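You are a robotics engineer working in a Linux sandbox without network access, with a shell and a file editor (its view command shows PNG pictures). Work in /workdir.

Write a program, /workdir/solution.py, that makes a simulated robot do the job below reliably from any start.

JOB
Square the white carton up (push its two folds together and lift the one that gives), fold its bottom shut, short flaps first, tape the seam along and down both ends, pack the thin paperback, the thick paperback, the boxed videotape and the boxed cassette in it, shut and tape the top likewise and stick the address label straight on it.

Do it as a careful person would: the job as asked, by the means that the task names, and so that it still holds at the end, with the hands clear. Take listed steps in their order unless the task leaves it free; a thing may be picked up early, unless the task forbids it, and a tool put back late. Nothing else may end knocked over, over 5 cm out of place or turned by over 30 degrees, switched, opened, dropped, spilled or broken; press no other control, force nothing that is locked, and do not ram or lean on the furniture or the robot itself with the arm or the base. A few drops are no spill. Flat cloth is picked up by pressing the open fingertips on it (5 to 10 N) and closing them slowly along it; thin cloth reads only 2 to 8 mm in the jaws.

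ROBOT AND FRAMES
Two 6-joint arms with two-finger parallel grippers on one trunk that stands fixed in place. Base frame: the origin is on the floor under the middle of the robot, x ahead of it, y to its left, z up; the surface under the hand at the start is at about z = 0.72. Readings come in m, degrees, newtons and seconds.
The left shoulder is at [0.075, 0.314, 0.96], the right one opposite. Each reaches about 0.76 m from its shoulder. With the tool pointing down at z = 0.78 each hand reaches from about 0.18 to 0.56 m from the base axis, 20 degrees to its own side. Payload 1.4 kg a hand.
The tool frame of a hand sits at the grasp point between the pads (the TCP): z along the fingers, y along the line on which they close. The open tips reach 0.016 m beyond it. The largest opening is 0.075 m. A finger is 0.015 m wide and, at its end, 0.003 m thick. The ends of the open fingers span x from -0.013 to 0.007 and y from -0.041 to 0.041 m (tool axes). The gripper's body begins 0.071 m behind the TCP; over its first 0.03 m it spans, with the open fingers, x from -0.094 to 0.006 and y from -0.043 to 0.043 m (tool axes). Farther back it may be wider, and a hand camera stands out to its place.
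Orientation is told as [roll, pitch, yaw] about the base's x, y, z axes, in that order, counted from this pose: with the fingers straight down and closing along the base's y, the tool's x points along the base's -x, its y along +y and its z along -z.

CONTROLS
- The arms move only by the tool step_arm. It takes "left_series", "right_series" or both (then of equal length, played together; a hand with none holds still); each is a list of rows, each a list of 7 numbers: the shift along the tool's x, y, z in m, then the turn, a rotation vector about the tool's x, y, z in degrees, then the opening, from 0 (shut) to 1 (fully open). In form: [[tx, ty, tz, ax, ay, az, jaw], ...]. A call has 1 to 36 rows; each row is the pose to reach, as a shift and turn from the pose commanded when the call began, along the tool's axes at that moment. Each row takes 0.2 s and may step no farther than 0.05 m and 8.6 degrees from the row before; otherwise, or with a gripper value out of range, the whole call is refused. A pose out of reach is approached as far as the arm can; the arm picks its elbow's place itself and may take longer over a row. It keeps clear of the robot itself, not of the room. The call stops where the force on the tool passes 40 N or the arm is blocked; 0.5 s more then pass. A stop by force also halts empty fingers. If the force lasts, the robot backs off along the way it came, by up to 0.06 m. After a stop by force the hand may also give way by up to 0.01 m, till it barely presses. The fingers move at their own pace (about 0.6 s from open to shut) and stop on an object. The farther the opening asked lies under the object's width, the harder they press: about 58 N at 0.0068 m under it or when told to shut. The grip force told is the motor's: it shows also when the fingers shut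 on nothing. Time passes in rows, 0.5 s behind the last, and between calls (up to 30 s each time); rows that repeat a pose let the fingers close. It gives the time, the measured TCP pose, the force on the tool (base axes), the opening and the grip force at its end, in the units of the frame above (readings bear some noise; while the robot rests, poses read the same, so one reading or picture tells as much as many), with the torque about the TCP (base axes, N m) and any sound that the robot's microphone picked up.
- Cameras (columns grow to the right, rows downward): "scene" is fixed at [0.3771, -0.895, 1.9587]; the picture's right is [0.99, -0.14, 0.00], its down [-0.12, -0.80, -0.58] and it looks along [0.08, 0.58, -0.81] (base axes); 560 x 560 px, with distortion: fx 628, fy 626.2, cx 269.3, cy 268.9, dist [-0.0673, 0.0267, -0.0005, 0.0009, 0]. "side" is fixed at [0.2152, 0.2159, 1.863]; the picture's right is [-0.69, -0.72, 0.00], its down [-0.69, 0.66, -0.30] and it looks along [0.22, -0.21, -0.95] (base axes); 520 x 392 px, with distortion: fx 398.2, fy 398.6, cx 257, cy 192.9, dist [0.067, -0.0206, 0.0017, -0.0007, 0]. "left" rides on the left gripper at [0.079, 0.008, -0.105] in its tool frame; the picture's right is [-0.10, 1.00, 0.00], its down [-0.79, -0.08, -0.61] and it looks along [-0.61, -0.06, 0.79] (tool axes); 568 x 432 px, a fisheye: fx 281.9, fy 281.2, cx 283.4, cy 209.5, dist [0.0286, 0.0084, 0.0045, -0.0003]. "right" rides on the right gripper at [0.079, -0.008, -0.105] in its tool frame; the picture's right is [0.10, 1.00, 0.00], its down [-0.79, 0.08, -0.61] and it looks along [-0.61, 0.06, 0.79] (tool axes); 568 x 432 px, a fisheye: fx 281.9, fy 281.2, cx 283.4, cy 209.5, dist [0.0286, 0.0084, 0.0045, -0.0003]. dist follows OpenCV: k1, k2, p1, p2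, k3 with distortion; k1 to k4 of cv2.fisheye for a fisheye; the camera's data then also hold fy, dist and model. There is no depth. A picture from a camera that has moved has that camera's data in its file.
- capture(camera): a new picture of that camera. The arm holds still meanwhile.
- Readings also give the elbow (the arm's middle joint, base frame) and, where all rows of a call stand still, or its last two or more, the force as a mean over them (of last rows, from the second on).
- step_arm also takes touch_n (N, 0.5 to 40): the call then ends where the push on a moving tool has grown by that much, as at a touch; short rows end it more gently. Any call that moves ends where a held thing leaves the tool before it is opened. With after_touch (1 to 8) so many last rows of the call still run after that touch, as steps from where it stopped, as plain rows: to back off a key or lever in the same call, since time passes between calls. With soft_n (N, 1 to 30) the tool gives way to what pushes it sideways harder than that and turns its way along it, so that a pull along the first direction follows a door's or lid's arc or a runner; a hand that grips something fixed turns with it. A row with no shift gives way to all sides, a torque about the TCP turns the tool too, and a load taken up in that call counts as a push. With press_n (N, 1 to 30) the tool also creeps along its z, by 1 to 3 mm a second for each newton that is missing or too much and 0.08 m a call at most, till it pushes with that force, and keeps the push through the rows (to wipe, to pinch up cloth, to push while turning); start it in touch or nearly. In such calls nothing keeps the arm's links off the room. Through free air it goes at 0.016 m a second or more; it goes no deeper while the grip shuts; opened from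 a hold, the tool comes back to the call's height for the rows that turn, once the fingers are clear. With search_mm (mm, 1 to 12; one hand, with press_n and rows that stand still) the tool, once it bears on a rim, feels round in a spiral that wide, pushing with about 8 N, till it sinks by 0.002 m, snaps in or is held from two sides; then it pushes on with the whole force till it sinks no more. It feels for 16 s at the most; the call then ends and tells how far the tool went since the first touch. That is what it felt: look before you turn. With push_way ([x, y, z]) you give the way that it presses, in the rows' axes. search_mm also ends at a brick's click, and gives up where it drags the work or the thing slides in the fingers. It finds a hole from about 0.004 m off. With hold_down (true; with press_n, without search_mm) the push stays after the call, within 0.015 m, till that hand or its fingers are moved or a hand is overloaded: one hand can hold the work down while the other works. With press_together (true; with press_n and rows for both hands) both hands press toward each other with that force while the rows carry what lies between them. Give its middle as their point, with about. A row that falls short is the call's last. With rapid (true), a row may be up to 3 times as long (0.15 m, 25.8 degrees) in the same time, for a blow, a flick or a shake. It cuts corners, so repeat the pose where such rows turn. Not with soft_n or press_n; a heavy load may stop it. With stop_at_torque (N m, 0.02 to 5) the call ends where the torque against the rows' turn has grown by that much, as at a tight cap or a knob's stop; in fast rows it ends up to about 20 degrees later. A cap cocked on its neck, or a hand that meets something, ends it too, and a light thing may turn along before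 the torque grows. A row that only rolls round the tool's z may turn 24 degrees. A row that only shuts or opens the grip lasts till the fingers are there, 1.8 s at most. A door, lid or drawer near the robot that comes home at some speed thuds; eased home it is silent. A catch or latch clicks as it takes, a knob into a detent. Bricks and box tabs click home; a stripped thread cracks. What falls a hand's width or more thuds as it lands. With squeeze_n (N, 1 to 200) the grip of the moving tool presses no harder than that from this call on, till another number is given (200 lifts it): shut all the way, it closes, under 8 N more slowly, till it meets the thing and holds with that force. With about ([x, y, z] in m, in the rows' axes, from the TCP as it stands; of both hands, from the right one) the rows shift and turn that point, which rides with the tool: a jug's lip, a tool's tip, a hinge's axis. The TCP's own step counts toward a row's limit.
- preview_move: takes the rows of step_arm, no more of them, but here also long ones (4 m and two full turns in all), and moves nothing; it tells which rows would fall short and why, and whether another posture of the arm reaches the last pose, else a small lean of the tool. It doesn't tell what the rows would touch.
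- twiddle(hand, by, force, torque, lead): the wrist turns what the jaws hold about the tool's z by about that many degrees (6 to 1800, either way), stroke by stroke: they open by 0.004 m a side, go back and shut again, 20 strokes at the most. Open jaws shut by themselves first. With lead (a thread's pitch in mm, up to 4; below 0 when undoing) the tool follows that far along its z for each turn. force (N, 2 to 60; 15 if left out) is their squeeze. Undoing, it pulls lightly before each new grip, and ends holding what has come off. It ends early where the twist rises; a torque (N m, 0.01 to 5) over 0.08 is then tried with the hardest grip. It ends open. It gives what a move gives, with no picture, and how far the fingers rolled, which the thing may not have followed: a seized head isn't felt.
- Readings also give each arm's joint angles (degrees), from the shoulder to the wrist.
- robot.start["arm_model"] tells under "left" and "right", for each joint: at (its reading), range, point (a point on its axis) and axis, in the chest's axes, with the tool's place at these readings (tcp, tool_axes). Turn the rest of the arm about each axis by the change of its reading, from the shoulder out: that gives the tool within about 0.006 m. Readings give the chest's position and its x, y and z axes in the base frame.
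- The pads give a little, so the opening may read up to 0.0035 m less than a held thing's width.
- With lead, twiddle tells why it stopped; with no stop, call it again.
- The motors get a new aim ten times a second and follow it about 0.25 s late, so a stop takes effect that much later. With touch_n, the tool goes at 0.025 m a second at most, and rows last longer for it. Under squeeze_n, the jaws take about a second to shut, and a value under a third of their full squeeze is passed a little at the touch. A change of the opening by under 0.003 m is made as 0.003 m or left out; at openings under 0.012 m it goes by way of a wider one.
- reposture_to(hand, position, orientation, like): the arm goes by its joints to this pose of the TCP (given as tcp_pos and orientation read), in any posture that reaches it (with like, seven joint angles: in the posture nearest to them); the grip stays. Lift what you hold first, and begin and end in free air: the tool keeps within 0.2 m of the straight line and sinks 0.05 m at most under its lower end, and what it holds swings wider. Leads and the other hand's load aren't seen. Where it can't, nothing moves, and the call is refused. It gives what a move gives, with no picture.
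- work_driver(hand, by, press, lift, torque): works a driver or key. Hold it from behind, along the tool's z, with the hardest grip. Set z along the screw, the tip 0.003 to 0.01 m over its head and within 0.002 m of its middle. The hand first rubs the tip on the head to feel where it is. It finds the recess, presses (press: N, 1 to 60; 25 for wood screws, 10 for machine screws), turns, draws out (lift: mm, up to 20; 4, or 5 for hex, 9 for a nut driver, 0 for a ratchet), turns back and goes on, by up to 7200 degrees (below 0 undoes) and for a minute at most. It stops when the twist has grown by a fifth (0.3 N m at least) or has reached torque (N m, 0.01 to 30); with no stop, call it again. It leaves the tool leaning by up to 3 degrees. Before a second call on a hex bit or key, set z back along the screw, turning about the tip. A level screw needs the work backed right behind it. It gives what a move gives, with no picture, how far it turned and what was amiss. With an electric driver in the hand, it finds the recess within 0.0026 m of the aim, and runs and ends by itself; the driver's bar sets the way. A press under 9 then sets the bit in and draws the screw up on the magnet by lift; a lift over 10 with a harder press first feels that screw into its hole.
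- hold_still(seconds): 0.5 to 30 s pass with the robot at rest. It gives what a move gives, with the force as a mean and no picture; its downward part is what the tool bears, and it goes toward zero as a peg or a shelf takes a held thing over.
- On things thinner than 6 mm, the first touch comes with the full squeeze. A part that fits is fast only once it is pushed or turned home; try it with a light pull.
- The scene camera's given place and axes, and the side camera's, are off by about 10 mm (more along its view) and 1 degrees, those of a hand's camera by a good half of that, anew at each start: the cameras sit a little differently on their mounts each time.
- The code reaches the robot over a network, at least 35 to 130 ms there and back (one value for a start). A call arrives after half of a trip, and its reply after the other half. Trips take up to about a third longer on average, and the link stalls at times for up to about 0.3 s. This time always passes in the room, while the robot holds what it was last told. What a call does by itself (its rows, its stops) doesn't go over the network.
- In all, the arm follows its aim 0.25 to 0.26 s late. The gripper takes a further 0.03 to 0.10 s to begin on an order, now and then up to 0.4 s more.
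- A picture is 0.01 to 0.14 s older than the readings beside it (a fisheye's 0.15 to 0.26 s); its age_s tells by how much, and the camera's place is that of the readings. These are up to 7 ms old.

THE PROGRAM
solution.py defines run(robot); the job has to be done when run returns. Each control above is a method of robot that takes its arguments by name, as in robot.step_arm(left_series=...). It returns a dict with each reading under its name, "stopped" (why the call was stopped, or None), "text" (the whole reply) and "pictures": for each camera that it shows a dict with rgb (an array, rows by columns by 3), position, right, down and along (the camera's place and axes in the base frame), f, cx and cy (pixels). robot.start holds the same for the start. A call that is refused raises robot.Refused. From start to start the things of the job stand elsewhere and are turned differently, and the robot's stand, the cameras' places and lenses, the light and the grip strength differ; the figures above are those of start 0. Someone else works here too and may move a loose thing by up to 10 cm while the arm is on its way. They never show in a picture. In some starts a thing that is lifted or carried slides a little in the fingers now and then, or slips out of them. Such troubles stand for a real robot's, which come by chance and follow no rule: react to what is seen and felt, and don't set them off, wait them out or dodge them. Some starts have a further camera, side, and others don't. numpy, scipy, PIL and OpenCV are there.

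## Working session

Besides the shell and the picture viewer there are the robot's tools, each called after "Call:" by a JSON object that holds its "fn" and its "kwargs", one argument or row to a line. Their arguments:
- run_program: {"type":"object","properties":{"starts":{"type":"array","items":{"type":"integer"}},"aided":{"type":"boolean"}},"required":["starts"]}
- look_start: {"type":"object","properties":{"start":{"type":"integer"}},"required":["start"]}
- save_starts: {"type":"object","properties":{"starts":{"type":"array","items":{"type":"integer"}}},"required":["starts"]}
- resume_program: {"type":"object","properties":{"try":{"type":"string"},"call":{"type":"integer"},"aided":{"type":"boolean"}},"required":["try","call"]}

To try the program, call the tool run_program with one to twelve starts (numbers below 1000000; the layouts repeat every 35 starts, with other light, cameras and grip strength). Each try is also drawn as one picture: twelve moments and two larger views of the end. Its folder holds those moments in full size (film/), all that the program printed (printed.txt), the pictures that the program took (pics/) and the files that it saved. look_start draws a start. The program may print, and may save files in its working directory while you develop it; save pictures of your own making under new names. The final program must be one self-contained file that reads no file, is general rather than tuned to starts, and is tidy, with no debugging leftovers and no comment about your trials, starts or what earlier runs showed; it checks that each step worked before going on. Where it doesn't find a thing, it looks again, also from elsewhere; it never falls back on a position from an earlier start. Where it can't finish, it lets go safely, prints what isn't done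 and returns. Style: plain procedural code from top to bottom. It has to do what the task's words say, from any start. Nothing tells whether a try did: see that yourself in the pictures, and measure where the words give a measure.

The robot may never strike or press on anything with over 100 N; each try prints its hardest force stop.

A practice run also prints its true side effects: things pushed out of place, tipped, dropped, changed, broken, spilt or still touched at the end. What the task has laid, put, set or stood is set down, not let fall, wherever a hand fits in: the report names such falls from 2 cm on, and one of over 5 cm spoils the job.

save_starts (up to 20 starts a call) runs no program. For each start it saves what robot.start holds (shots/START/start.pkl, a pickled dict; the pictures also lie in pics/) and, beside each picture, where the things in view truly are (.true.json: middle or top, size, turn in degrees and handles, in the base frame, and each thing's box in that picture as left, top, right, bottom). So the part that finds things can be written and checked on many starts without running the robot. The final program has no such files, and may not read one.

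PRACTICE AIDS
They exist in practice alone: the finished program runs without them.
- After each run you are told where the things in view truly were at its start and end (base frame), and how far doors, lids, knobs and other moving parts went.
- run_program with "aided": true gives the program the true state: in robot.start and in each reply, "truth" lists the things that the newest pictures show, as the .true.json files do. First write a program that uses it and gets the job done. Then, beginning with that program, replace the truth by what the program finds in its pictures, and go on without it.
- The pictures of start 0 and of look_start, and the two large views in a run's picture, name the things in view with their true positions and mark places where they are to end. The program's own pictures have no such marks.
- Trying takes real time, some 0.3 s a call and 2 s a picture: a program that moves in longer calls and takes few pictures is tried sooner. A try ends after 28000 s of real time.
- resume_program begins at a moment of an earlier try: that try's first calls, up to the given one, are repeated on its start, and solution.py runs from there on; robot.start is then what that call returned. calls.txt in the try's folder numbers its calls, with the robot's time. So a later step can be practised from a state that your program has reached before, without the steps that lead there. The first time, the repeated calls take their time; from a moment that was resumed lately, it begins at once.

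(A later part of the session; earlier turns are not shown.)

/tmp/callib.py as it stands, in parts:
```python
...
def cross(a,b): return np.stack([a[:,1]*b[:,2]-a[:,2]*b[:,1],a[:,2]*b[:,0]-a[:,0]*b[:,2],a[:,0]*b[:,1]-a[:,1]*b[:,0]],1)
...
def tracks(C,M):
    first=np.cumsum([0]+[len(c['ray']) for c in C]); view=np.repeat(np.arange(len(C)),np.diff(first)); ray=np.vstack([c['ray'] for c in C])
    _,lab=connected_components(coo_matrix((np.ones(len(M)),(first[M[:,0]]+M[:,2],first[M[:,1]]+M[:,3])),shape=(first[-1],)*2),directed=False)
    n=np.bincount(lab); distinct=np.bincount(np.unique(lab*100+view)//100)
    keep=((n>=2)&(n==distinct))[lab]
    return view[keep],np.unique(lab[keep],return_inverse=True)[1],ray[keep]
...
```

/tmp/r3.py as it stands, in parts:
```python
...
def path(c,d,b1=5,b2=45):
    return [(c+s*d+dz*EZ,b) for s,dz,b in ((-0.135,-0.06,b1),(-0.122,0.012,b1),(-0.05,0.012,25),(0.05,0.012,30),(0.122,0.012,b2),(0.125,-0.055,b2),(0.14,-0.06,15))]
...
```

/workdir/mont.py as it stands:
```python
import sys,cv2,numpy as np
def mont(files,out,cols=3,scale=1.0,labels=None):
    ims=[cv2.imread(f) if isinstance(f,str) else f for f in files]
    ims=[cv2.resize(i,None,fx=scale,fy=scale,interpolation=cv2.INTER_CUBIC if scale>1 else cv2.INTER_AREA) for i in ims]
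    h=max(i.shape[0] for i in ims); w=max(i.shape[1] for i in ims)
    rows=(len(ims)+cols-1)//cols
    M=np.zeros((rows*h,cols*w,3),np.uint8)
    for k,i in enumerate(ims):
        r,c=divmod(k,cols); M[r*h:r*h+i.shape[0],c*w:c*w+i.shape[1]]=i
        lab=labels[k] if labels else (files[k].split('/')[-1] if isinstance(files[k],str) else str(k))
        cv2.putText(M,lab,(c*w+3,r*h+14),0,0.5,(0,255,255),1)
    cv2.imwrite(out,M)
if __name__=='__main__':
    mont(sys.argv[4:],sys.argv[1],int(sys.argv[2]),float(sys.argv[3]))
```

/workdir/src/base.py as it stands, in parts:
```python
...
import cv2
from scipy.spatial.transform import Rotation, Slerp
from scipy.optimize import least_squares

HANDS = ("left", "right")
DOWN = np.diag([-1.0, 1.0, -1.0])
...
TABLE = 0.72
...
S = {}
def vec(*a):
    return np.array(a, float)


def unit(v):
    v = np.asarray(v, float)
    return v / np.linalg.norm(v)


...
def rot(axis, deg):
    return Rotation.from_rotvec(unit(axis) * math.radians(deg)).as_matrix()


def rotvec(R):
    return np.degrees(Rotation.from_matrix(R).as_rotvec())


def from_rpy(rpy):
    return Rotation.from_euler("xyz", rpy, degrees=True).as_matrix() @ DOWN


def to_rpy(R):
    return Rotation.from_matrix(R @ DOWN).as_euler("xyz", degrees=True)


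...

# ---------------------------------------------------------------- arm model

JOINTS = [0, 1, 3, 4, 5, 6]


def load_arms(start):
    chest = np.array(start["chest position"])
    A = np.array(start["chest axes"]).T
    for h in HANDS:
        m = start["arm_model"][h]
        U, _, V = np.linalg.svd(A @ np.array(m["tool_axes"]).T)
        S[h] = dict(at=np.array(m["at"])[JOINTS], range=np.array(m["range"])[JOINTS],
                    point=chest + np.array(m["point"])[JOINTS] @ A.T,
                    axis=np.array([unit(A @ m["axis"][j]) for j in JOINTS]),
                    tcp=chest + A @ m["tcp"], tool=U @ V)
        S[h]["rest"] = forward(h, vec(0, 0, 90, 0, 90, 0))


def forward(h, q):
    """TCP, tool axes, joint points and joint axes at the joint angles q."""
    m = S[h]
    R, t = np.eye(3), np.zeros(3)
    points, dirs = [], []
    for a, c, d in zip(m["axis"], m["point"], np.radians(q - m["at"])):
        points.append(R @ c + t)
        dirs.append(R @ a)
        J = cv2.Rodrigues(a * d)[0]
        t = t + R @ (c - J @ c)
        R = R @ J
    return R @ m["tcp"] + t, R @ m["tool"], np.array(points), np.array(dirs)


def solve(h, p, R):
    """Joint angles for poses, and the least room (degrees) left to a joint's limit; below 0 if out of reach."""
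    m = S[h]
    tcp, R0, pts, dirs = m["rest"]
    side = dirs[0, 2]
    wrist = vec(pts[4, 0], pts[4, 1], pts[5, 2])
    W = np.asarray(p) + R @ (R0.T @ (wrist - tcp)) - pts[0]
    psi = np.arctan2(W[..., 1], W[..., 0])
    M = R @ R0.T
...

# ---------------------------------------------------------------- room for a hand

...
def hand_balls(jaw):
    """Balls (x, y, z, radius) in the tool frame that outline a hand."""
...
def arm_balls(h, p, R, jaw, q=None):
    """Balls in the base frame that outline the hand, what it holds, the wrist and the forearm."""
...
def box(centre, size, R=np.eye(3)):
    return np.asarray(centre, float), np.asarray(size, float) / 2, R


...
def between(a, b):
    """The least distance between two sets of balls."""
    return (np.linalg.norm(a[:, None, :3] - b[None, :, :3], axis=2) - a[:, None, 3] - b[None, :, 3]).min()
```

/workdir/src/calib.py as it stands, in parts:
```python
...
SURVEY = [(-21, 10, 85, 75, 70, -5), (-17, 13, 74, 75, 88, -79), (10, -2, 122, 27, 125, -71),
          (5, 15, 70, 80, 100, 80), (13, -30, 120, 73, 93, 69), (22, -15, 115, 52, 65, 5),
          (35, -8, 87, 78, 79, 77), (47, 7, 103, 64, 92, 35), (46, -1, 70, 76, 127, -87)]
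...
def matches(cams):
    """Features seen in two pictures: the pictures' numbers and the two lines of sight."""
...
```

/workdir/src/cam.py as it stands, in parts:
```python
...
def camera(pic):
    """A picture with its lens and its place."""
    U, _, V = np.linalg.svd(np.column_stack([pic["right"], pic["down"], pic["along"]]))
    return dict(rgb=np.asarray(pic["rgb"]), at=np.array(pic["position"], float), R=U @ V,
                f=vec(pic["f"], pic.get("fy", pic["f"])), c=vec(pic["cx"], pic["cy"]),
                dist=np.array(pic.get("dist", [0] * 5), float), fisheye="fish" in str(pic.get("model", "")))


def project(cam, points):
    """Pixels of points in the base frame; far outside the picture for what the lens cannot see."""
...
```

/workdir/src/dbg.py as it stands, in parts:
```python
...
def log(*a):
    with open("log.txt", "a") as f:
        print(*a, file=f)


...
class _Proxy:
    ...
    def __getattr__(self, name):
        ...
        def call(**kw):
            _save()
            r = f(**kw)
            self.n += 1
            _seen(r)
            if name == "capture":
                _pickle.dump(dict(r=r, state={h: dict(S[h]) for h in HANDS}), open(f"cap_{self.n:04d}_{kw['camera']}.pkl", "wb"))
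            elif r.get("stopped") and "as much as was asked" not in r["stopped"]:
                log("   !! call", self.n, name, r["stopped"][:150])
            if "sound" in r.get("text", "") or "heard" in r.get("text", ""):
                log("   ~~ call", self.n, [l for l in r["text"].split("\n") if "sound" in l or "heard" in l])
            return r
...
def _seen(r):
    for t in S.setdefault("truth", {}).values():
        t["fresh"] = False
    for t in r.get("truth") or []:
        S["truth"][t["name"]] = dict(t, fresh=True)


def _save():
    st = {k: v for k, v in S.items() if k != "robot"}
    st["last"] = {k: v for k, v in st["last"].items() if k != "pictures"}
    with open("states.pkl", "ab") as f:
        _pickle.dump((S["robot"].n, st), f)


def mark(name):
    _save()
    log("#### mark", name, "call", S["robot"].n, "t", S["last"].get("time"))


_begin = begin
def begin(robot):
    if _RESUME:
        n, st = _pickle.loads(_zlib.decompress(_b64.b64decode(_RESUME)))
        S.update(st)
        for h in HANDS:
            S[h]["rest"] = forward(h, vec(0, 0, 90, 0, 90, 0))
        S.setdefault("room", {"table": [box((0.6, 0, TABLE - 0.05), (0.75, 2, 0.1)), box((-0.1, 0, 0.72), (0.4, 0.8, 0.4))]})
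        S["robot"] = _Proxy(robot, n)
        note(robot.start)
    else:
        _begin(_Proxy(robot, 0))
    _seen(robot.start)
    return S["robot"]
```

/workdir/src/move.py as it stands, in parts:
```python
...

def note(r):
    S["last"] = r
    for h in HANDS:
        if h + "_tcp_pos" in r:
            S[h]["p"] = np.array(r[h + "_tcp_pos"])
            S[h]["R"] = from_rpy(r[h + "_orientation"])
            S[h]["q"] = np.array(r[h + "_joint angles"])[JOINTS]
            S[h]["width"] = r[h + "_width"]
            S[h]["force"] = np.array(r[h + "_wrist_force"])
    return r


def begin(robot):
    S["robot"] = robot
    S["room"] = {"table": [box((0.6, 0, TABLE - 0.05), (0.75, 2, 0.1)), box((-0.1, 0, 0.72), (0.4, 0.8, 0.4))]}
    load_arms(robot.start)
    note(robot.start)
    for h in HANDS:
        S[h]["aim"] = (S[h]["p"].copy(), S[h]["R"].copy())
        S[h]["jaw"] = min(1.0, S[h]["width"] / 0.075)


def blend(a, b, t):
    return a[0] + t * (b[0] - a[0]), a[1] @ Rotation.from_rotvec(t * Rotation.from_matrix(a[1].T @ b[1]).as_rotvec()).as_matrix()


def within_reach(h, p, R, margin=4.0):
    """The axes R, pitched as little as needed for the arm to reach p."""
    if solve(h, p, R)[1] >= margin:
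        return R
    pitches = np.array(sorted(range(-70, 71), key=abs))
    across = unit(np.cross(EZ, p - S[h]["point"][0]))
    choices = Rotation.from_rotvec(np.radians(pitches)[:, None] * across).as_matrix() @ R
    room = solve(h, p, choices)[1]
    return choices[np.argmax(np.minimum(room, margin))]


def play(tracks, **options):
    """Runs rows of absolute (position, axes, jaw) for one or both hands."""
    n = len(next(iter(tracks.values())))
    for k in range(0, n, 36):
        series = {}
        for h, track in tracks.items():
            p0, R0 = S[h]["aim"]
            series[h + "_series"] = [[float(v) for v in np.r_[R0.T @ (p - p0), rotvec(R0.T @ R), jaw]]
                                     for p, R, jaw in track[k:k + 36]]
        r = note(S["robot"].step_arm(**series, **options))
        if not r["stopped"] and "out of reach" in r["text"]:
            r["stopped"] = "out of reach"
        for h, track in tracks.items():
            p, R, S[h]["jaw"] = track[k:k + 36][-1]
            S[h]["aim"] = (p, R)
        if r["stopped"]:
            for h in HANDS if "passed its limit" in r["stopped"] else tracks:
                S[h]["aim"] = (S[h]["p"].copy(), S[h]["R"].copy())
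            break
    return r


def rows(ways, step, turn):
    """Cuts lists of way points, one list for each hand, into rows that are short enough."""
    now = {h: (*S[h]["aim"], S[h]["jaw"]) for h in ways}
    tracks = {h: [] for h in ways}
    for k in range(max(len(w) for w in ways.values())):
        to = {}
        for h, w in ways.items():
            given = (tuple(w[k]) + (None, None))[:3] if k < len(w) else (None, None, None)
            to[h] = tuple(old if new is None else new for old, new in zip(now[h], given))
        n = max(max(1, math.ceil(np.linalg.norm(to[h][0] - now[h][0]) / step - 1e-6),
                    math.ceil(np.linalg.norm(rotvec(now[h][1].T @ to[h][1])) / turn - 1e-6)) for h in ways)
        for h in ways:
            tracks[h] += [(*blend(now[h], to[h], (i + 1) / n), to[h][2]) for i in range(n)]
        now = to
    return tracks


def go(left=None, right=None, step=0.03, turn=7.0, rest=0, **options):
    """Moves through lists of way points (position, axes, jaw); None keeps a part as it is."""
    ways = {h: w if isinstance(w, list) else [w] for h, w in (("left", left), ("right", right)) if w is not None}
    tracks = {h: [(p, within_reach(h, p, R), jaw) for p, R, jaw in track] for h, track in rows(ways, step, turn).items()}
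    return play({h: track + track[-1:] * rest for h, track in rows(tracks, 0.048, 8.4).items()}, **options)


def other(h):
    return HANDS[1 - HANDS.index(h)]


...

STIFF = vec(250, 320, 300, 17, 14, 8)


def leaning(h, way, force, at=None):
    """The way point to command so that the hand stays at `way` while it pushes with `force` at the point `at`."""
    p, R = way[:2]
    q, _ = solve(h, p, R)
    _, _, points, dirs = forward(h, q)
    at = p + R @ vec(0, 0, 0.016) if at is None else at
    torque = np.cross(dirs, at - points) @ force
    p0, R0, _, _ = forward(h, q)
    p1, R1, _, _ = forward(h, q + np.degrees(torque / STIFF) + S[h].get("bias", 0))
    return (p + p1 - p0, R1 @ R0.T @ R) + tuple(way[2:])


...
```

View /workdir/v/a.png

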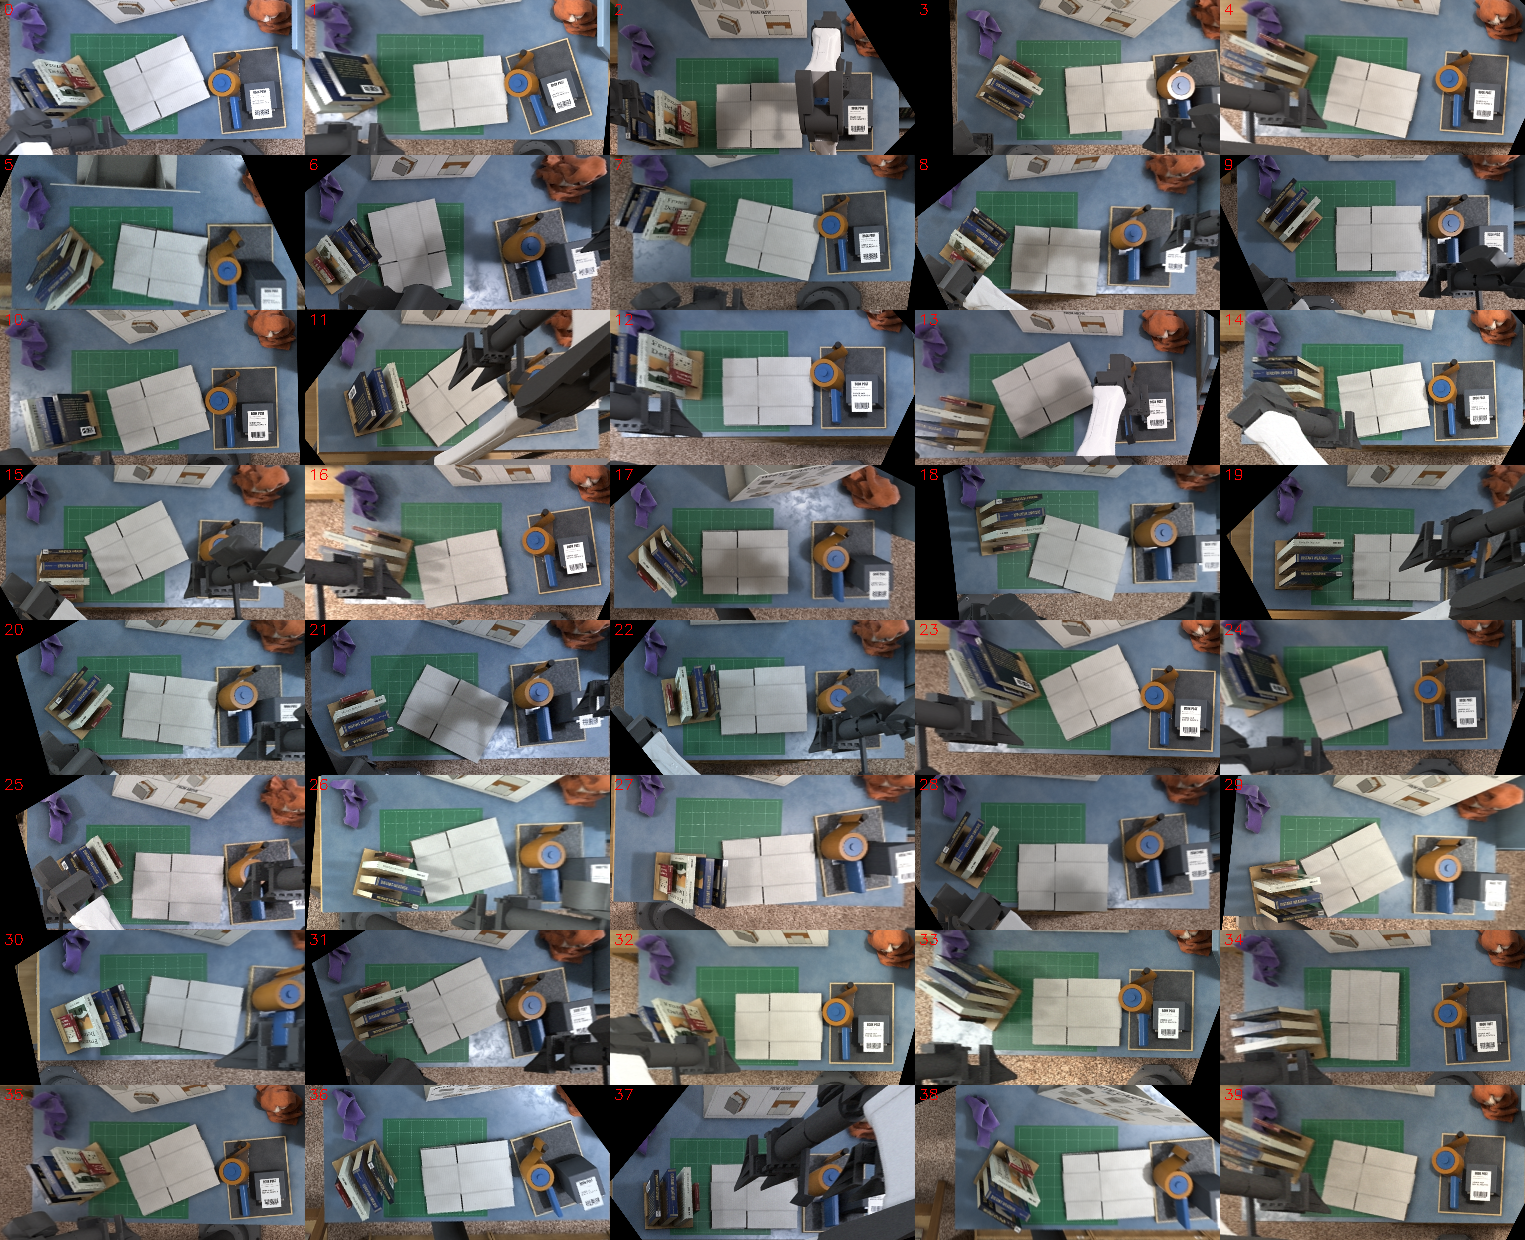

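```bash
cd /workdir; mkdir -p old; cp -r src old/src6; python3 - <<'E'
s=open('src/base.py').read()
a=s.index('# ---------------------------------------------------------------- arm model'); b=s.index('# ---------------------------------------------------------------- room for a hand')
new='''# ---------------------------------------------------------------- arm model

JOINTS = [0, 1, 3, 4, 5, 6]
UPRIGHT = vec(0, 0, 90, 0, 90, 0)
SOFT = np.degrees(1 / vec(250, 320, 300, 17, 14, 8))    # degrees by which a motor yields to 1 N m
FLEX = vec(0.07, 0.05, 0.08, 0.28, 0.7, 0.8)            # degrees by which a link then bends, unseen by the motor


def chain(points, dirs, angles, p, R):
    """Turns a tool pose and the joints themselves about the joints, from the shoulder out."""
    T, t, new_points, new_dirs = np.eye(3), np.zeros(3), [], []
    for a, c, d in zip(dirs, points, np.radians(angles)):
        new_points.append(T @ c + t)
        new_dirs.append(T @ a)
        J = cv2.Rodrigues(a * d)[0]
        t = t + T @ (c - J @ c)
        T = T @ J
    return T @ p + t, T @ R, np.array(new_points), np.array(new_dirs)


def load_arms(start):
    chest, A = np.array(start["chest position"]), np.array(start["chest axes"]).T
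    for h in HANDS:
        m = start["arm_model"][h]
        rest = chain(chest + np.array(m["point"])[JOINTS] @ A.T, [unit(A @ m["axis"][j]) for j in JOINTS],
                     UPRIGHT - np.array(m["at"])[JOINTS], chest + A @ m["tcp"], square(A @ np.array(m["tool_axes"]).T))
        S[h] = dict(rest=rest, shoulder=rest[2][0], range=np.array(m["range"])[JOINTS], offset=np.zeros(6),
                    base=(np.zeros(3), np.eye(3)))


def forward(h, q):
    """TCP, tool axes, joint points and joint axes at the joint angles q."""
    p, R, points, dirs = S[h]["rest"]
    p, R, points, dirs = chain(points, dirs, q - UPRIGHT, p, R)
    t, T = S[h]["base"]
    return T @ p + t, T @ R, points @ T.T + t, dirs @ T.T


def solve(h, p, R):
    """Joint angles for poses, and the least room (degrees) left to a joint's limit; below 0 if out of reach."""
    tcp, R0, pts, dirs = S[h]["rest"]
    t, T = S[h]["base"]
    p, R = (p - t) @ T, T.T @ R
    side = dirs[0, 2]
    wrist = vec(pts[4, 0], pts[4, 1], pts[5, 2])
    W = p + R @ (R0.T @ (wrist - tcp)) - pts[0]
    psi = np.arctan2(W[..., 1], W[..., 0])
    M = R @ R0.T
    c, s = np.cos(psi)[..., None], np.sin(psi)[..., None]
    r0, r1, r2 = c * M[..., 0, :] + s * M[..., 1, :], c * M[..., 1, :] - s * M[..., 0, :], M[..., 2, :]
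    pitch, yaw = np.arctan2(-r2[..., 0], r0[..., 0]), np.arcsin(np.clip(r1[..., 0], -1, 1))
    roll = np.arctan2(-r1[..., 2], r1[..., 1])
    link = wrist[0] - pts[3, 0]
    x = np.hypot(W[..., 0], W[..., 1]) - link * np.cos(pitch) - (pts[1, 0] - pts[0, 0])
    z = W[..., 2] + link * np.sin(pitch) - (pts[1, 2] - pts[0, 2])
    upper, fore = pts[2, 2] - pts[1, 2], (pts[3] - pts[2])[[0, 2]]
    lower = np.linalg.norm(fore)
    cos = (x * x + z * z - upper ** 2 - lower ** 2) / (2 * upper * lower)
    bend = np.arccos(np.clip(cos, -1, 1))
    q2 = np.arctan2(x, z) - np.arctan2(lower * np.sin(bend), upper + lower * np.cos(bend))
    q3 = bend + math.atan2(fore[1], fore[0])
    q = np.degrees(np.stack([side * psi, q2, q3, pitch - q2 - q3 + math.pi / 2, math.pi / 2 - side * yaw, side * roll], -1))
    low, high = S[h]["range"].T + S[h]["offset"]
    room = np.minimum(np.minimum(q - low, high - q).min(-1), np.degrees(bend) - 20)
    return q, np.where(cos > 1, -20 - 100 * (cos - 1), room)


def droop(h, q):
    """Degrees by which the links bend under their own weight."""
    p, R, points, dirs = forward(h, q)
    torque = np.zeros(6)
    for k, weight, at in ((2, 10, points[1:3].mean(0)), (3, 9, points[2:4].mean(0)), (4, 4, points[4]), (5, 4, points[5]),
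                          (6, 7, p + R @ vec(-0.03, 0, -0.09))):
        torque[:k] -= weight * (dirs[:k, 0] * (at[1] - points[:k, 1]) - dirs[:k, 1] * (at[0] - points[:k, 0]))
    return FLEX * torque


'''
s=s[:a]+new+s[b:]
s=s.replace('''def from_rpy(rpy):
    return Rotation.from_euler("xyz", rpy, degrees=True).as_matrix() @ DOWN


def to_rpy(R):
    return Rotation.from_matrix(R @ DOWN).as_euler("xyz", degrees=True)
''','''def turned(degrees):
    """The rotation that a rotation vector stands for."""
    return cv2.Rodrigues(np.radians(degrees))[0]


def square(M):
    """The rotation nearest to M."""
    U, _, V = np.linalg.svd(M)
    return U @ V
''')
s=s.replace('''    return Rotation.from_rotvec(unit(axis) * math.radians(deg)).as_matrix()''','''    return turned(unit(axis) * deg)''')
s=s.replace("from scipy.spatial.transform import Rotation, Slerp\nfrom scipy.optimize import least_squares\n","from scipy.spatial.transform import Rotation\n")
open('src/base.py','w').write(s)

s=open('src/move.py').read()
a=s.index('def note(r):'); b=s.index('def blend(')
s=s[:a]+'''def note(r):
    """Keeps a reply, and where the hands truly are."""
    S["last"] = r
    for h in HANDS:
        m = S[h]
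        m["read"] = np.array(r[h + "_joint angles"])[JOINTS]
        m["width"], m["force"] = r[h + "_width"], np.array(r[h + "_wrist_force"])
        m["lag"] = m.get("sent", m["read"]) - m["read"]
        place(h)
    return r


def place(h):
    m = S[h]
    m["q"] = m["read"] + m["offset"] + droop(h, m["read"]) - FLEX / SOFT * m["lag"]
    m["p"], m["R"] = forward(h, m["q"])[:2]


def stay(h):
    """Follows the robot when it makes the pose that it has reached its command."""
    m = S[h]
    m["sent"] = m["read"]
    m["aim"] = forward(h, m["read"] + m["offset"] + droop(h, m["read"]))[:2]


def begin(robot):
    S["robot"] = robot
    S["room"] = {"table": [box((0.6, 0, TABLE - 0.05), (0.75, 2, 0.1)), box((-0.1, 0, 0.72), (0.4, 0.8, 0.4))]}
    load_arms(robot.start)
    note(robot.start)
    for h in HANDS:
        stay(h)
        S[h]["jaw"] = min(1.0, S[h]["width"] / 0.075)


'''+s[b:]
s=s.replace('S[h]["point"][0]','S[h]["shoulder"]')
a=s.index('def play('); b=s.index('def rows(')
s=s[:a]+'''def play(tracks, **options):
    """Runs rows of true (position, axes, jaw) for one or both hands."""
    for k in range(0, len(next(iter(tracks.values()))), 36):
        series = {}
        for h, track in tracks.items():
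            m = S[h]
            p0, R0 = forward(h, m["sent"])[:2]
            series[h + "_series"] = []
            for p, R, m["jaw"] in track[k:k + 36]:
                q = solve(h, p, R)[0]
                m["sent"], m["aim"] = q - m["offset"] - droop(h, q), (p, R)
                p, R = forward(h, m["sent"])[:2]
                series[h + "_series"].append(np.r_[R0.T @ (p - p0), rotvec(R0.T @ R), m["jaw"]].tolist())
        r = S["robot"].step_arm(**series, **options)
        if not r["stopped"] and "out of reach" in r["text"]:
            r["stopped"] = "out of reach"
        if r["stopped"]:
            for h in HANDS if "passed its limit" in r["stopped"] else tracks:
                S[h]["read"] = np.array(r[h + "_joint angles"])[JOINTS]
                stay(h)
            return note(r)
        note(r)
    return r


'''+s[b:]
s=s.replace('''STIFF = vec(250, 320, 300, 17, 14, 8)


''','')
s=s.replace('''q + np.degrees(torque / STIFF) + S[h].get("bias", 0))''','''q + torque * (SOFT + FLEX) + S[h].get("bias", 0))''')
s=s.replace('tracks = {h: [(p, within_reach(h, p, R), jaw) for p, R, jaw in track] for h, track in rows(ways, step, turn).items()}\n    return play({h: track + track[-1:] * rest for h, track in rows(tracks, 0.048, 8.4).items()}, **options)','tracks = {h: [(p, within_reach(h, p, R), jaw) for p, R, jaw in track] for h, track in rows(ways, step, turn).items()}\n    return play({h: track + track[-1:] * rest for h, track in rows(tracks, 0.047, 8.1).items()}, **options)')
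open('src/move.py','w').write(s)

s=open('src/cam.py').read()
s=s.replace('''    U, _, V = np.linalg.svd(np.column_stack([pic["right"], pic["down"], pic["along"]]))
    return dict(rgb=np.asarray(pic["rgb"]), at=np.array(pic["position"], float), R=U @ V,''','''    return dict(rgb=np.asarray(pic["rgb"]), at=np.array(pic["position"], float),
                R=square(np.column_stack([pic["right"], pic["down"], pic["along"]])),''')
s+='''

def shadow(cam, balls, grow):
    """The mask of the pixels that balls hide."""
    mask = np.zeros(cam["rgb"].shape[:2], np.uint8)
    far = np.linalg.norm(balls[:, :3] - cam["at"], axis=1)
    for (u, v), d, r in zip(project(cam, balls[:, :3]), far, balls[:, 3] + grow):
        if u > -5000 and d > r + 0.01:
            cv2.circle(mask, (int(u), int(v)), int(cam["f"][0] * r / d), 255, -1)
    return mask


def look(h):
    """A picture of a hand's camera, with its true place and the mask of what the robot itself hides."""
    cam, m, o = camera(S["robot"].capture(camera=h)["pictures"][h]), S[h], S[other(h)]
    if "mount" in m:
        cam["at"], cam["R"] = m["p"] + m["R"] @ m["mount"][0], m["R"] @ m["mount"][1]
    own = np.vstack([hand_balls(round(m["width"] / 0.075, 1))[:-7]] + m.get("load", []))
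    hidden = shadow(cam, np.c_[m["p"] + own[:, :3] @ m["R"].T, own[:, 3]], 0.008)
    hidden |= shadow(cam, arm_balls(other(h), o["p"], o["R"], o["width"] / 0.075, o["q"]), 0.02)
    return dict(cam, hand=h, q=m["q"], hidden=hidden)
'''
open('src/cam.py','w').write(s)
E
cat >> src/calib.py <<'E'


def misses(at, R, i, j, a, b):
    """By how many pixels pairs of lines of sight miss each other."""
    a, b, t = np.einsum("nij,nj->ni", R[i], a), np.einsum("nij,nj->ni", R[j], b), at[j] - at[i]
    ta, tb = np.cross(t, a), np.cross(t, b)
    return 282 * (ta * b).sum(1) / np.sqrt((ta * ta + tb * tb).sum(1) + 1e-9)


def robust_step(errors, x, prior, scale):
    """One step of least squares that discounts errors beyond scale and keeps x within about prior."""
    e = errors(x)
    J = np.array([errors(x + d) - e for d in np.diag(prior) * 1e-3]).T * 1e3
    dx = np.zeros(len(x))
    for _ in range(4):
        w = (1 + ((e + J @ dx) / scale) ** 2) ** -2.0 / scale ** 2
        dx = -np.linalg.solve((J.T * w) @ J + np.eye(len(x)), J.T @ (w * e) + x / prior)
    return x + dx * prior


def calibrate(cams):
    """Finds the joints' zero errors, the cameras' mounts and the arms' bases that make all pictures agree."""
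    given = {}
    for c in cams:
        p, R = forward(c["hand"], c["q"] - droop(c["hand"], c["q"]))[:2]
        given.setdefault(c["hand"], []).append(np.c_[R.T @ c["R"], R.T @ (c["at"] - p)])
    given = {h: np.median(mounts, 0) for h, mounts in given.items()}

    def poses(x):
        for h, z in zip(HANDS, x[:34].reshape(2, 17)):
            T = turned(vec(*z[15:], 0))
            S[h].update(offset=z[:6], mount=(given[h][:, 3] + z[6:9], turned(z[9:12]) @ square(given[h][:, :3])),
                        base=(S[h]["shoulder"] + z[12:15] - T @ S[h]["shoulder"], T))
        for c, noise in zip(cams, x[34:].reshape(-1, 6)):
            m = S[c["hand"]]
            p, R = forward(c["hand"], c["q"] + m["offset"])[:2]
            c["at"], c["R"] = p + R @ m["mount"][0] + noise[:3], turned(noise[3:]) @ R @ m["mount"][1]
        return np.array([c["at"] for c in cams]), np.array([c["R"] for c in cams])

    pairs = matches(cams)
    arm = [1, 0.7, 1, 2.5, 2.5, 2.5] + [0.005] * 3 + [0.5] * 3 + [0.006, 0.006, 0.004, 0.5, 0.5]
    prior = np.array(arm * 2 + ([0.0007] * 3 + [0.08] * 3) * len(cams))
    x = np.zeros(len(prior))
    for scale in (12, 8, 6, 4, 3, 2, 1.5, 1, 0.7, 0.5, 0.5):
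        near = np.abs(misses(*poses(x), *pairs)) < 4 * scale + 2
        pairs = [part[near] for part in pairs]
        x = robust_step(lambda x: misses(*poses(x), *pairs), x, prior, scale)
    agree = np.abs(misses(*poses(x), *pairs)) < 0.7
    for h in HANDS:
        place(h)
        S[h]["aim"] = forward(h, S[h]["sent"] + S[h]["offset"] + droop(h, S[h]["sent"]))[:2]
    return agree.sum() > 800 and agree.mean() > 0.6


def survey():
    """Pictures of the table from many postures of both arms."""
    cams = []
    for pair in zip(SURVEY[::-1], SURVEY):
        go(**{h: [forward(h, q)[:2] + (1.0,) for q in np.linspace(solve(h, *S[h]["aim"])[0], to, 7)[1:]]
              for h, to in zip(HANDS, pair)}, step=0.045, turn=8, rest=1)
        cams += [look(h) for h in HANDS]
    return cams
E
python3 - <<'E'
s=open('/workdir/src/dbg.py').read()
a=s.index('_begin = begin')
s=s[:a]+'''_begin = begin
def begin(robot):
    if _RESUME:
        states = _pickle.loads(_zlib.decompress(_b64.b64decode(_RESUME)))
        key = lambda r: np.r_[r["left_joint angles"], r["right_joint angles"], r["time"]]
        n, st = min(states, key=lambda s: np.abs(key(s[1]["last"]) - key(robot.start)).sum())
        S.update(st)
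        S["robot"] = _Proxy(robot, n)
        note(robot.start if "left_joint angles" in robot.start else S["last"])
    else:
        _begin(_Proxy(robot, 0))
    _seen(robot.start)
    return S["robot"]


_look = look
def look(h):
    cam = _look(h)
    ok, jpg = cv2.imencode(".png", cam["rgb"])
    _pickle.dump(dict(cam=dict(cam, rgb=jpg), truth=S.get("truth"), n=S["robot"].n, state={k: dict(S[k]) for k in HANDS}), open(f"look_{S['robot'].n:04d}_{h}.pkl", "wb"))
    return cam
'''
s=s.replace('''            if name == "capture":
                _pickle.dump(''','''            if name == "capture":
                if kw["camera"] not in HANDS:
                    _pickle.dump(''').replace('''    st = {k: v for k, v in S.items() if k != "robot"}''','''    st = {k: v for k, v in S.items() if k not in ("robot", "cams")}''')
open('/workdir/src/dbg.py','w').write(s)
E
cat > mk.sh <<'E'
#!/bin/bash
# usage: [RES="run:call run:call"] mk.sh exp/file.py   (sources listed in src/ORDER)
f=$1; shift
cat $(sed 's#.*#src/&.py#' src/ORDER) src/dbg.py > solution.py
if [ -n "$RES" ]; then python3 - >> solution.py <<P
import pickle,glob,base64,zlib
out=[]
for item in "$RES".split():
    run,call=item.split(':')
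    d=(glob.glob('runs/'+run) or glob.glob('runs/'+run+'_*'))[0]; best=None
    with open(d+'/states.pkl','rb') as f:
        while True:
            try: n,st=pickle.load(f)
            except EOFError: break
            if n==int(call): best=(n,st)
    assert best, item
    out.append(best)
print('_RESUME = "%s"'%base64.b64encode(zlib.compress(pickle.dumps(out))).decode())
P
fi
cat $f >> solution.py
python3 -c "import ast;ast.parse(open('solution.py').read())"
E
printf 'base\nmove\ncam\ncalib\n' > src/ORDER
cat > dev.py <<'E'
import pickle,glob,sys,json,time
for _n in open('/workdir/src/ORDER').read().split(): exec(compile(open(f'/workdir/src/{_n}.py').read(),f'/workdir/src/{_n}.py','exec'))
np.set_printoptions(precision=4, suppress=True, linewidth=200)
sys.path.insert(0,'/workdir')
from mont import mont
def start(s): return pickle.load(open(f'/workdir/shots/{s}/start.pkl','rb'))
def rundir(run=None):
    if not run: return sorted(glob.glob('/workdir/runs/*'))[-1]
    return (glob.glob('/workdir/runs/'+run) or glob.glob('/workdir/runs/'+run+'_*'))[0]
def looks(run=None,lo=0,hi=99999):
    out=[]
    for f in sorted(glob.glob(rundir(run)+'/look_*.pkl')):
        if lo<=int(f.split('_')[-2])<=hi:
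            d=pickle.load(open(f,'rb')); c=d['cam']; c.update(rgb=cv2.imdecode(c['rgb'],1),truth=d['truth'],n=d['n'],state=d['state']); out.append(c)
    return out
def states(run=None):
    out={}
    with open(rundir(run)+'/states.pkl','rb') as f:
        while True:
            try: n,t=pickle.load(f); out[n]=t
            except EOFError: return out
def bgr(i): return np.ascontiguousarray(i[...,::-1])
def true_things(s):
    out={}
    for f in sorted(glob.glob(f'/workdir/shots/{s}/pics/*.true.json')):
        for t in json.load(open(f))['things']: out[t['name']]=t
    return out
def sheet(ims,cols,name='a',scale=1):
    ims=list(ims); ims+=[0*ims[0]]*(-len(ims)%cols)
    im=np.vstack([np.hstack(ims[k:k+cols]) for k in range(0,len(ims),cols)])
    cv2.imwrite(f'/workdir/v/{name}.png',cv2.resize(im,None,fx=scale,fy=scale,interpolation=cv2.INTER_AREA if scale<1 else cv2.INTER_CUBIC))
load_arms(start(9))
E
cat > exp/e19.py <<'E'


def run(robot):
    robot = begin(robot)
    cams = survey()
    ok = calibrate(cams)
    log("calibrated", ok, [(S[h]["offset"].round(1), (S[h]["mount"][0] * 1000).round(1)) for h in HANDS])
    _pickle.dump([(c["at"], c["R"]) for c in cams], open("survey.pkl", "wb"))
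    robot.hold_still(seconds=0.5)
    mark("surveyed")
E
./mk.sh exp/e19.py; python3 - <<'E'
exec(open('/workdir/dev.py').read())
# offline check of the first survey move for all starts
worst=[]
for s in range(35):
    st=start(s); load_arms(st); T=true_things(s)
    q0={h:np.array(st[h+'_joint angles'])[JOINTS] for h in HANDS}; lo=1; near=1
    for t in np.linspace(0,1,12):
        B={}
        for h,to in zip(HANDS,(SURVEY[-1],SURVEY[0])):
            q=q0[h]+t*(np.array(to)-q0[h]); B[h]=arm_balls(h,*forward(h,q)[:2],1.0,q); lo=min(lo,(B[h][:,2]-B[h][:,3]).min())
        near=min(near,between(B['left'],B['right']))
    worst.append((s,round(lo,3),round(near,2)))
print(worst)
E
```

```text
[(0, np.float64(0.979), np.float64(0.35)), (1, np.float64(0.978), np.float64(0.34)), (2, np.float64(0.868), np.float64(0.35)), (3, np.float64(0.977), np.float64(0.35)), (4, np.float64(0.979), np.float64(0.31)), (5, np.float64(0.979), np.float64(0.13)), (6, np.float64(0.869), np.float64(0.35)), (7, np.float64(0.978), np.float64(0.35)), (8, np.float64(0.869), np.float64(0.35)), (9, np.float64(0.978), np.float64(0.34)), (10, np.float64(0.978), np.float64(0.16)), (11, np.float64(0.979), np.float64(0.12)), (12, np.float64(0.977), np.float64(0.33)), (13, np.float64(0.868), np.float64(0.35)), (14, np.float64(0.994), np.float64(0.35)), (15, np.float64(0.979), np.float64(0.3)), (16, np.float64(0.977), np.float64(0.33)), (17, np.float64(0.977), np.float64(0.35)), (18, np.float64(0.976), np.float64(0.35)), (19, np.float64(0.978), np.float64(0.07)), (20, np.float64(0.977), np.float64(0.35)), (21, np.float64(0.868), np.float64(0.35)), (22, np.float64(0.978), np.float64(0.35)), (23, np.float64(0.979), np.float64(0.35)), (24, np.float64(0.979), np.float64(0.31)), (25, np.float64(0.976), np.float64(0.35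)), (26, np.float64(0.979), np.float64(0.16)), (27, np.float64(0.977), np.float64(0.32)), (28, np.float64(0.975), np.float64(0.35)), (29, np.float64(0.979), np.float64(0.31)), (30, np.float64(0.978), np.float64(0.07)), (31, np.float64(0.979), np.float64(0.35)), (32, np.float64(0.979), np.float64(0.33)), (33, np.float64(0.979), np.float64(0.35)), (34, np.float64(0.979), np.float64(0.15))]
```

```bash
cd /workdir; cat src/ORDER; tail -12 solution.py; wc -l solution.py; cat lg.sh
```

```text
base
move
cam
calib
    _pickle.dump(dict(cam=dict(cam, rgb=jpg), truth=S.get("truth"), n=S["robot"].n, state={k: dict(S[k]) for k in HANDS}), open(f"look_{S['robot'].n:04d}_{h}.pkl", "wb"))
    return cam


def run(robot):
    robot = begin(robot)
    cams = survey()
    ok = calibrate(cams)
    log("calibrated", ok, [(S[h]["offset"].round(1), (S[h]["mount"][0] * 1000).round(1)) for h in HANDS])
    _pickle.dump([(c["at"], c["R"]) for c in cams], open("survey.pkl", "wb"))
    robot.hold_still(seconds=0.5)
    mark("surveyed")
656 solution.py
#!/bin/bash
cat $(ls -d runs/* | tail -1)/log.txt | sed -E "s/ ${X:-t}[bflr]=[-0-9.]+//g; s/ w[br]=[-0-9.]+//g; s/ tilt 90//; s/\. +/ /g; s/\.\]/]/g; s/  +/ /g" | cut -c1-${W:-160}
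```

Call:
{"fn": "run_program", "kwargs": {
  "starts": [9,29,34],
  "aided": true
}}

```text
start 9: the program ran to its end; ended at 48 s after 28 calls; force stops 0; side effects: none; picture: runs/061_start9/film.png
truly, at the start (base frame, m): white carton middle [0.495, 0.045, 0.722], turned -90.0 degrees; thin paperback middle [0.639, 0.417, 0.782], turned -132.0 degrees; white carton inside top [0.437, 0.045, 0.798], turned -90.0 degrees; thick paperback middle [0.601, 0.375, 0.783], turned -132.0 degrees; boxed videotape middle [0.561, 0.331, 0.78], turned -132.0 degrees; boxed cassette middle [0.525, 0.292, 0.763], turned -132.0 degrees; address label middle [0.445, -0.448, 0.803], turned -90.0 degrees; white carton back bottom flap middle [0.393, -0.105, 0.731], turned to 0.0 degrees (shut 90.0, open 0.0); white carton front bottom flap middle [0.393, 0.045, 0.722], turned to 0.0 degrees (shut 90.0, open 0.0); white carton left bottom flap middle [0.397, 0.08, 0.728], turned to 0.0 degrees (shut 90.0, open 0.0); white carton back wall middle [0.494, -0.105, 0.731], turned to 178.0 degrees (shut 90.0, open 0.0); white carton left wall middle [0.495, 0.08, 0.728], turned to 2.0 degrees (shut 90.0, open 0.0); white carton back top flap middle [0.596, -0.105, 0.731], turned to 0.0 degrees (shut 90.0, open 0.0); white carton front top flap middle [0.596, 0.045, 0.722], turned to 0.0 degrees (shut 90.0, open 0.0); white carton left top flap middle [0.592, 0.08, 0.728], turned to 0.0 degrees (shut 90.0, open 0.0); blue tape gun middle [0.508, -0.306, 0.757], turned 2.0 degrees
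truly, at the end (base frame, m): white carton middle [0.495, 0.045, 0.722], turned -90.0 degrees; thin paperback middle [0.639, 0.417, 0.782], turned -132.0 degrees; white carton inside top [0.437, 0.045, 0.798], turned -90.0 degrees; thick paperback middle [0.601, 0.375, 0.783], turned -132.0 degrees; boxed videotape middle [0.561, 0.331, 0.78], turned -132.0 degrees; boxed cassette middle [0.525, 0.292, 0.763], turned -132.0 degrees; address label middle [0.445, -0.448, 0.803], turned -90.0 degrees; order rack middle [0.582, 0.355, 0.735], turned -132.0 degrees; white carton left bottom flap middle [0.397, 0.08, 0.728], turned to 0.0 degrees (shut 90.0, open 0.0); white carton left wall middle [0.495, 0.08, 0.728], turned to 2.0 degrees (shut 90.0, open 0.0); white carton front bottom flap middle [0.393, 0.045, 0.722], turned to 0.0 degrees (shut 90.0, open 0.0)
truly, parts that move: white carton back bottom flap turns from 90 (shut) to 0 (open) degrees: 0 at the start, 0 to 0 on the way, 0 at the end; white carton front bottom flap turns from 90 (shut) to 0 (open) degrees: 0 at the start, 0 to 0 on the way, 0 at the end; white carton left bottom flap turns from 90 (shut) to 0 (open) degrees: 0 at the start, 0 to 0 on the way, 0 at the end; white carton back wall turns from 90 (shut) to 0 (open) degrees: 178 at the start, 178 to 178 on the way, 178 at the end; white carton left wall turns from 90 (shut) to 0 (open) degrees: 2 at the start, 2 to 2 on the way, 2 at the end; white carton back top flap turns from 90 (shut) to 0 (open) degrees: 0 at the start, 0 to 0 on the way, 0 at the end; white carton front top flap turns from 90 (shut) to 0 (open) degrees: 0 at the start, 0 to 0 on the way, 0 at the end; white carton left top flap turns from 90 (shut) to 0 (open) degrees: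 0 at the start, 0 to 0 on the way, 0 at the end

start 29: the program ran to its end; ended at 49 s after 28 calls; force stops 0; side effects: none; picture: runs/061_start29/film.png
truly, at the start (base frame, m): white carton middle [0.435, 0.138, 0.722], turned -62.0 degrees; thin paperback middle [0.309, 0.381, 0.782], turned 11.0 degrees; white carton inside top [0.385, 0.112, 0.798], turned -62.0 degrees; thick paperback middle [0.364, 0.392, 0.783], turned 11.0 degrees; boxed videotape middle [0.422, 0.403, 0.78], turned 11.0 degrees; boxed cassette middle [0.474, 0.413, 0.763], turned 11.0 degrees; address label middle [0.391, -0.41, 0.803], turned -90.0 degrees; white carton front bottom flap middle [0.346, 0.091, 0.722], turned to 0.0 degrees (shut 90.0, open 0.0); white carton back bottom flap middle [0.416, -0.042, 0.731], turned to 0.0 degrees (shut 90.0, open 0.0); white carton left bottom flap middle [0.333, 0.124, 0.728], turned to 0.0 degrees (shut 90.0, open 0.0); white carton back wall middle [0.505, 0.006, 0.731], turned to 178.0 degrees (shut 90.0, open 0.0); white carton left wall middle [0.419, 0.169, 0.728], turned to 2.0 degrees (shut 90.0, open 0.0); order rack middle [0.391, 0.397, 0.735], turned 11.0 degrees; blue tape gun middle [0.455, -0.268, 0.757], turned 2.0 degrees; white carton left top flap middle [0.505, 0.215, 0.728], turned to 0.0 degrees (shut 90.0, open 0.0); white carton front top flap middle [0.525, 0.186, 0.722], turned to 0.0 degrees (shut 90.0, open 0.0)
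truly, at the end (base frame, m): white carton middle [0.435, 0.138, 0.722], turned -62.0 degrees; thin paperback middle [0.309, 0.381, 0.782], turned 11.0 degrees; white carton inside top [0.385, 0.112, 0.798], turned -62.0 degrees; thick paperback middle [0.364, 0.392, 0.783], turned 11.0 degrees; boxed videotape middle [0.422, 0.403, 0.78], turned 11.0 degrees; boxed cassette middle [0.474, 0.413, 0.763], turned 11.0 degrees; address label middle [0.391, -0.41, 0.803], turned -90.0 degrees; order rack middle [0.391, 0.397, 0.735], turned 11.0 degrees; white carton left wall middle [0.419, 0.169, 0.728], turned to 2.0 degrees (shut 90.0, open 0.0); white carton left top flap middle [0.505, 0.215, 0.728], turned to 0.0 degrees (shut 90.0, open 0.0); white carton left bottom flap middle [0.333, 0.124, 0.728], turned to 0.0 degrees (shut 90.0, open 0.0); white carton front top flap middle [0.525, 0.186, 0.722], turned to 0.0 degrees (shut 90.0, open 0.0); white carton front bottom flap middle [0.346, 0.091, 0.722], turned to 0.0 degrees (shut 90.0, open 0.0)
truly, parts that move: white carton front bottom flap turns from 90 (shut) to 0 (open) degrees: 0 at the start, 0 to 0 on the way, 0 at the end; white carton back bottom flap turns from 90 (shut) to 0 (open) degrees: 0 at the start, 0 to 0 on the way, 0 at the end; white carton left bottom flap turns from 90 (shut) to 0 (open) degrees: 0 at the start, 0 to 0 on the way, 0 at the end; white carton back wall turns from 90 (shut) to 0 (open) degrees: 178 at the start, 178 to 178 on the way, 178 at the end; white carton left wall turns from 90 (shut) to 0 (open) degrees: 2 at the start, 2 to 2 on the way, 2 at the end; white carton left top flap turns from 90 (shut) to 0 (open) degrees: 0 at the start, 0 to 0 on the way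, 0 at the end; white carton front top flap turns from 90 (shut) to 0 (open) degrees: 0 at the start, 0 to 0 on the way, 0 at the end; white carton right bottom flap turns from 90 (shut) to 0 (open) degrees: -0 at the start, -0 to -0 on the way, -0 at the end

start 34: the program ran to its end; ended at 49 s after 28 calls; force stops 0; side effects: none; picture: runs/061_start34/film.png
truly, at the start (base frame, m): white carton middle [0.422, 0.023, 0.722], turned -3.0 degrees; thin paperback middle [0.488, 0.315, 0.782], turned -170.0 degrees; white carton inside top [0.419, -0.034, 0.798], turned -3.0 degrees; thick paperback middle [0.433, 0.304, 0.783], turned -170.0 degrees; boxed videotape middle [0.375, 0.294, 0.78], turned -170.0 degrees; boxed cassette middle [0.323, 0.284, 0.763], turned -170.0 degrees; address label middle [0.402, -0.511, 0.803], turned -87.0 degrees; order rack middle [0.406, 0.299, 0.735], turned -170.0 degrees; white carton left top flap middle [0.391, 0.122, 0.728], turned to 0.0 degrees (shut 90.0, open 0.0); white carton left bottom flap middle [0.382, -0.072, 0.728], turned to 0.0 degrees (shut 90.0, open 0.0); white carton front top flap middle [0.426, 0.125, 0.722], turned to 0.0 degrees (shut 90.0, open 0.0); white carton left wall middle [0.387, 0.025, 0.728], turned to 2.0 degrees (shut 90.0, open 0.0); white carton front bottom flap middle [0.417, -0.078, 0.722], turned to 0.0 degrees (shut 90.0, open 0.0); white carton back top flap middle [0.576, 0.118, 0.731], turned to 0.0 degrees (shut 90.0, open 0.0); white carton back bottom flap middle [0.567, -0.085, 0.731], turned to 0.0 degrees (shut 90.0, open 0.0); white carton back wall middle [0.571, 0.017, 0.731], turned to 178.0 degrees (shut 90.0, open 0.0)
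truly, at the end (base frame, m): white carton middle [0.422, 0.023, 0.722], turned -3.0 degrees; thin paperback middle [0.488, 0.315, 0.782], turned -170.0 degrees; white carton inside top [0.419, -0.034, 0.798], turned -3.0 degrees; thick paperback middle [0.433, 0.304, 0.783], turned -170.0 degrees; boxed videotape middle [0.375, 0.294, 0.78], turned -170.0 degrees; boxed cassette middle [0.323, 0.284, 0.763], turned -170.0 degrees; address label middle [0.402, -0.511, 0.803], turned -87.0 degrees; order rack middle [0.406, 0.299, 0.735], turned -170.0 degrees; white carton left top flap middle [0.391, 0.122, 0.728], turned to 0.0 degrees (shut 90.0, open 0.0); white carton front top flap middle [0.426, 0.125, 0.722], turned to 0.0 degrees (shut 90.0, open 0.0); white carton back top flap middle [0.576, 0.118, 0.731], turned to 0.0 degrees (shut 90.0, open 0.0); white carton left wall middle [0.387, 0.025, 0.728], turned to 2.0 degrees (shut 90.0, open 0.0)
truly, parts that move: white carton left top flap turns from 90 (shut) to 0 (open) degrees: 0 at the start, 0 to 0 on the way, 0 at the end; white carton left bottom flap turns from 90 (shut) to 0 (open) degrees: 0 at the start, 0 to 0 on the way, 0 at the end; white carton front top flap turns from 90 (shut) to 0 (open) degrees: 0 at the start, 0 to 0 on the way, 0 at the end; white carton left wall turns from 90 (shut) to 0 (open) degrees: 2 at the start, 2 to 2 on the way, 2 at the end; white carton front bottom flap turns from 90 (shut) to 0 (open) degrees: 0 at the start, 0 to 0 on the way, 0 at the end; white carton back top flap turns from 90 (shut) to 0 (open) degrees: 0 at the start, 0 to 0 on the way, 0 at the end; white carton back bottom flap turns from 90 (shut) to 0 (open) degrees: 0 at the start, 0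 to 0 on the way, 0 at the end; white carton back wall turns from 90 (shut) to 0 (open) degrees: 178 at the start, 178 to 178 on the way, 178 at the end
```

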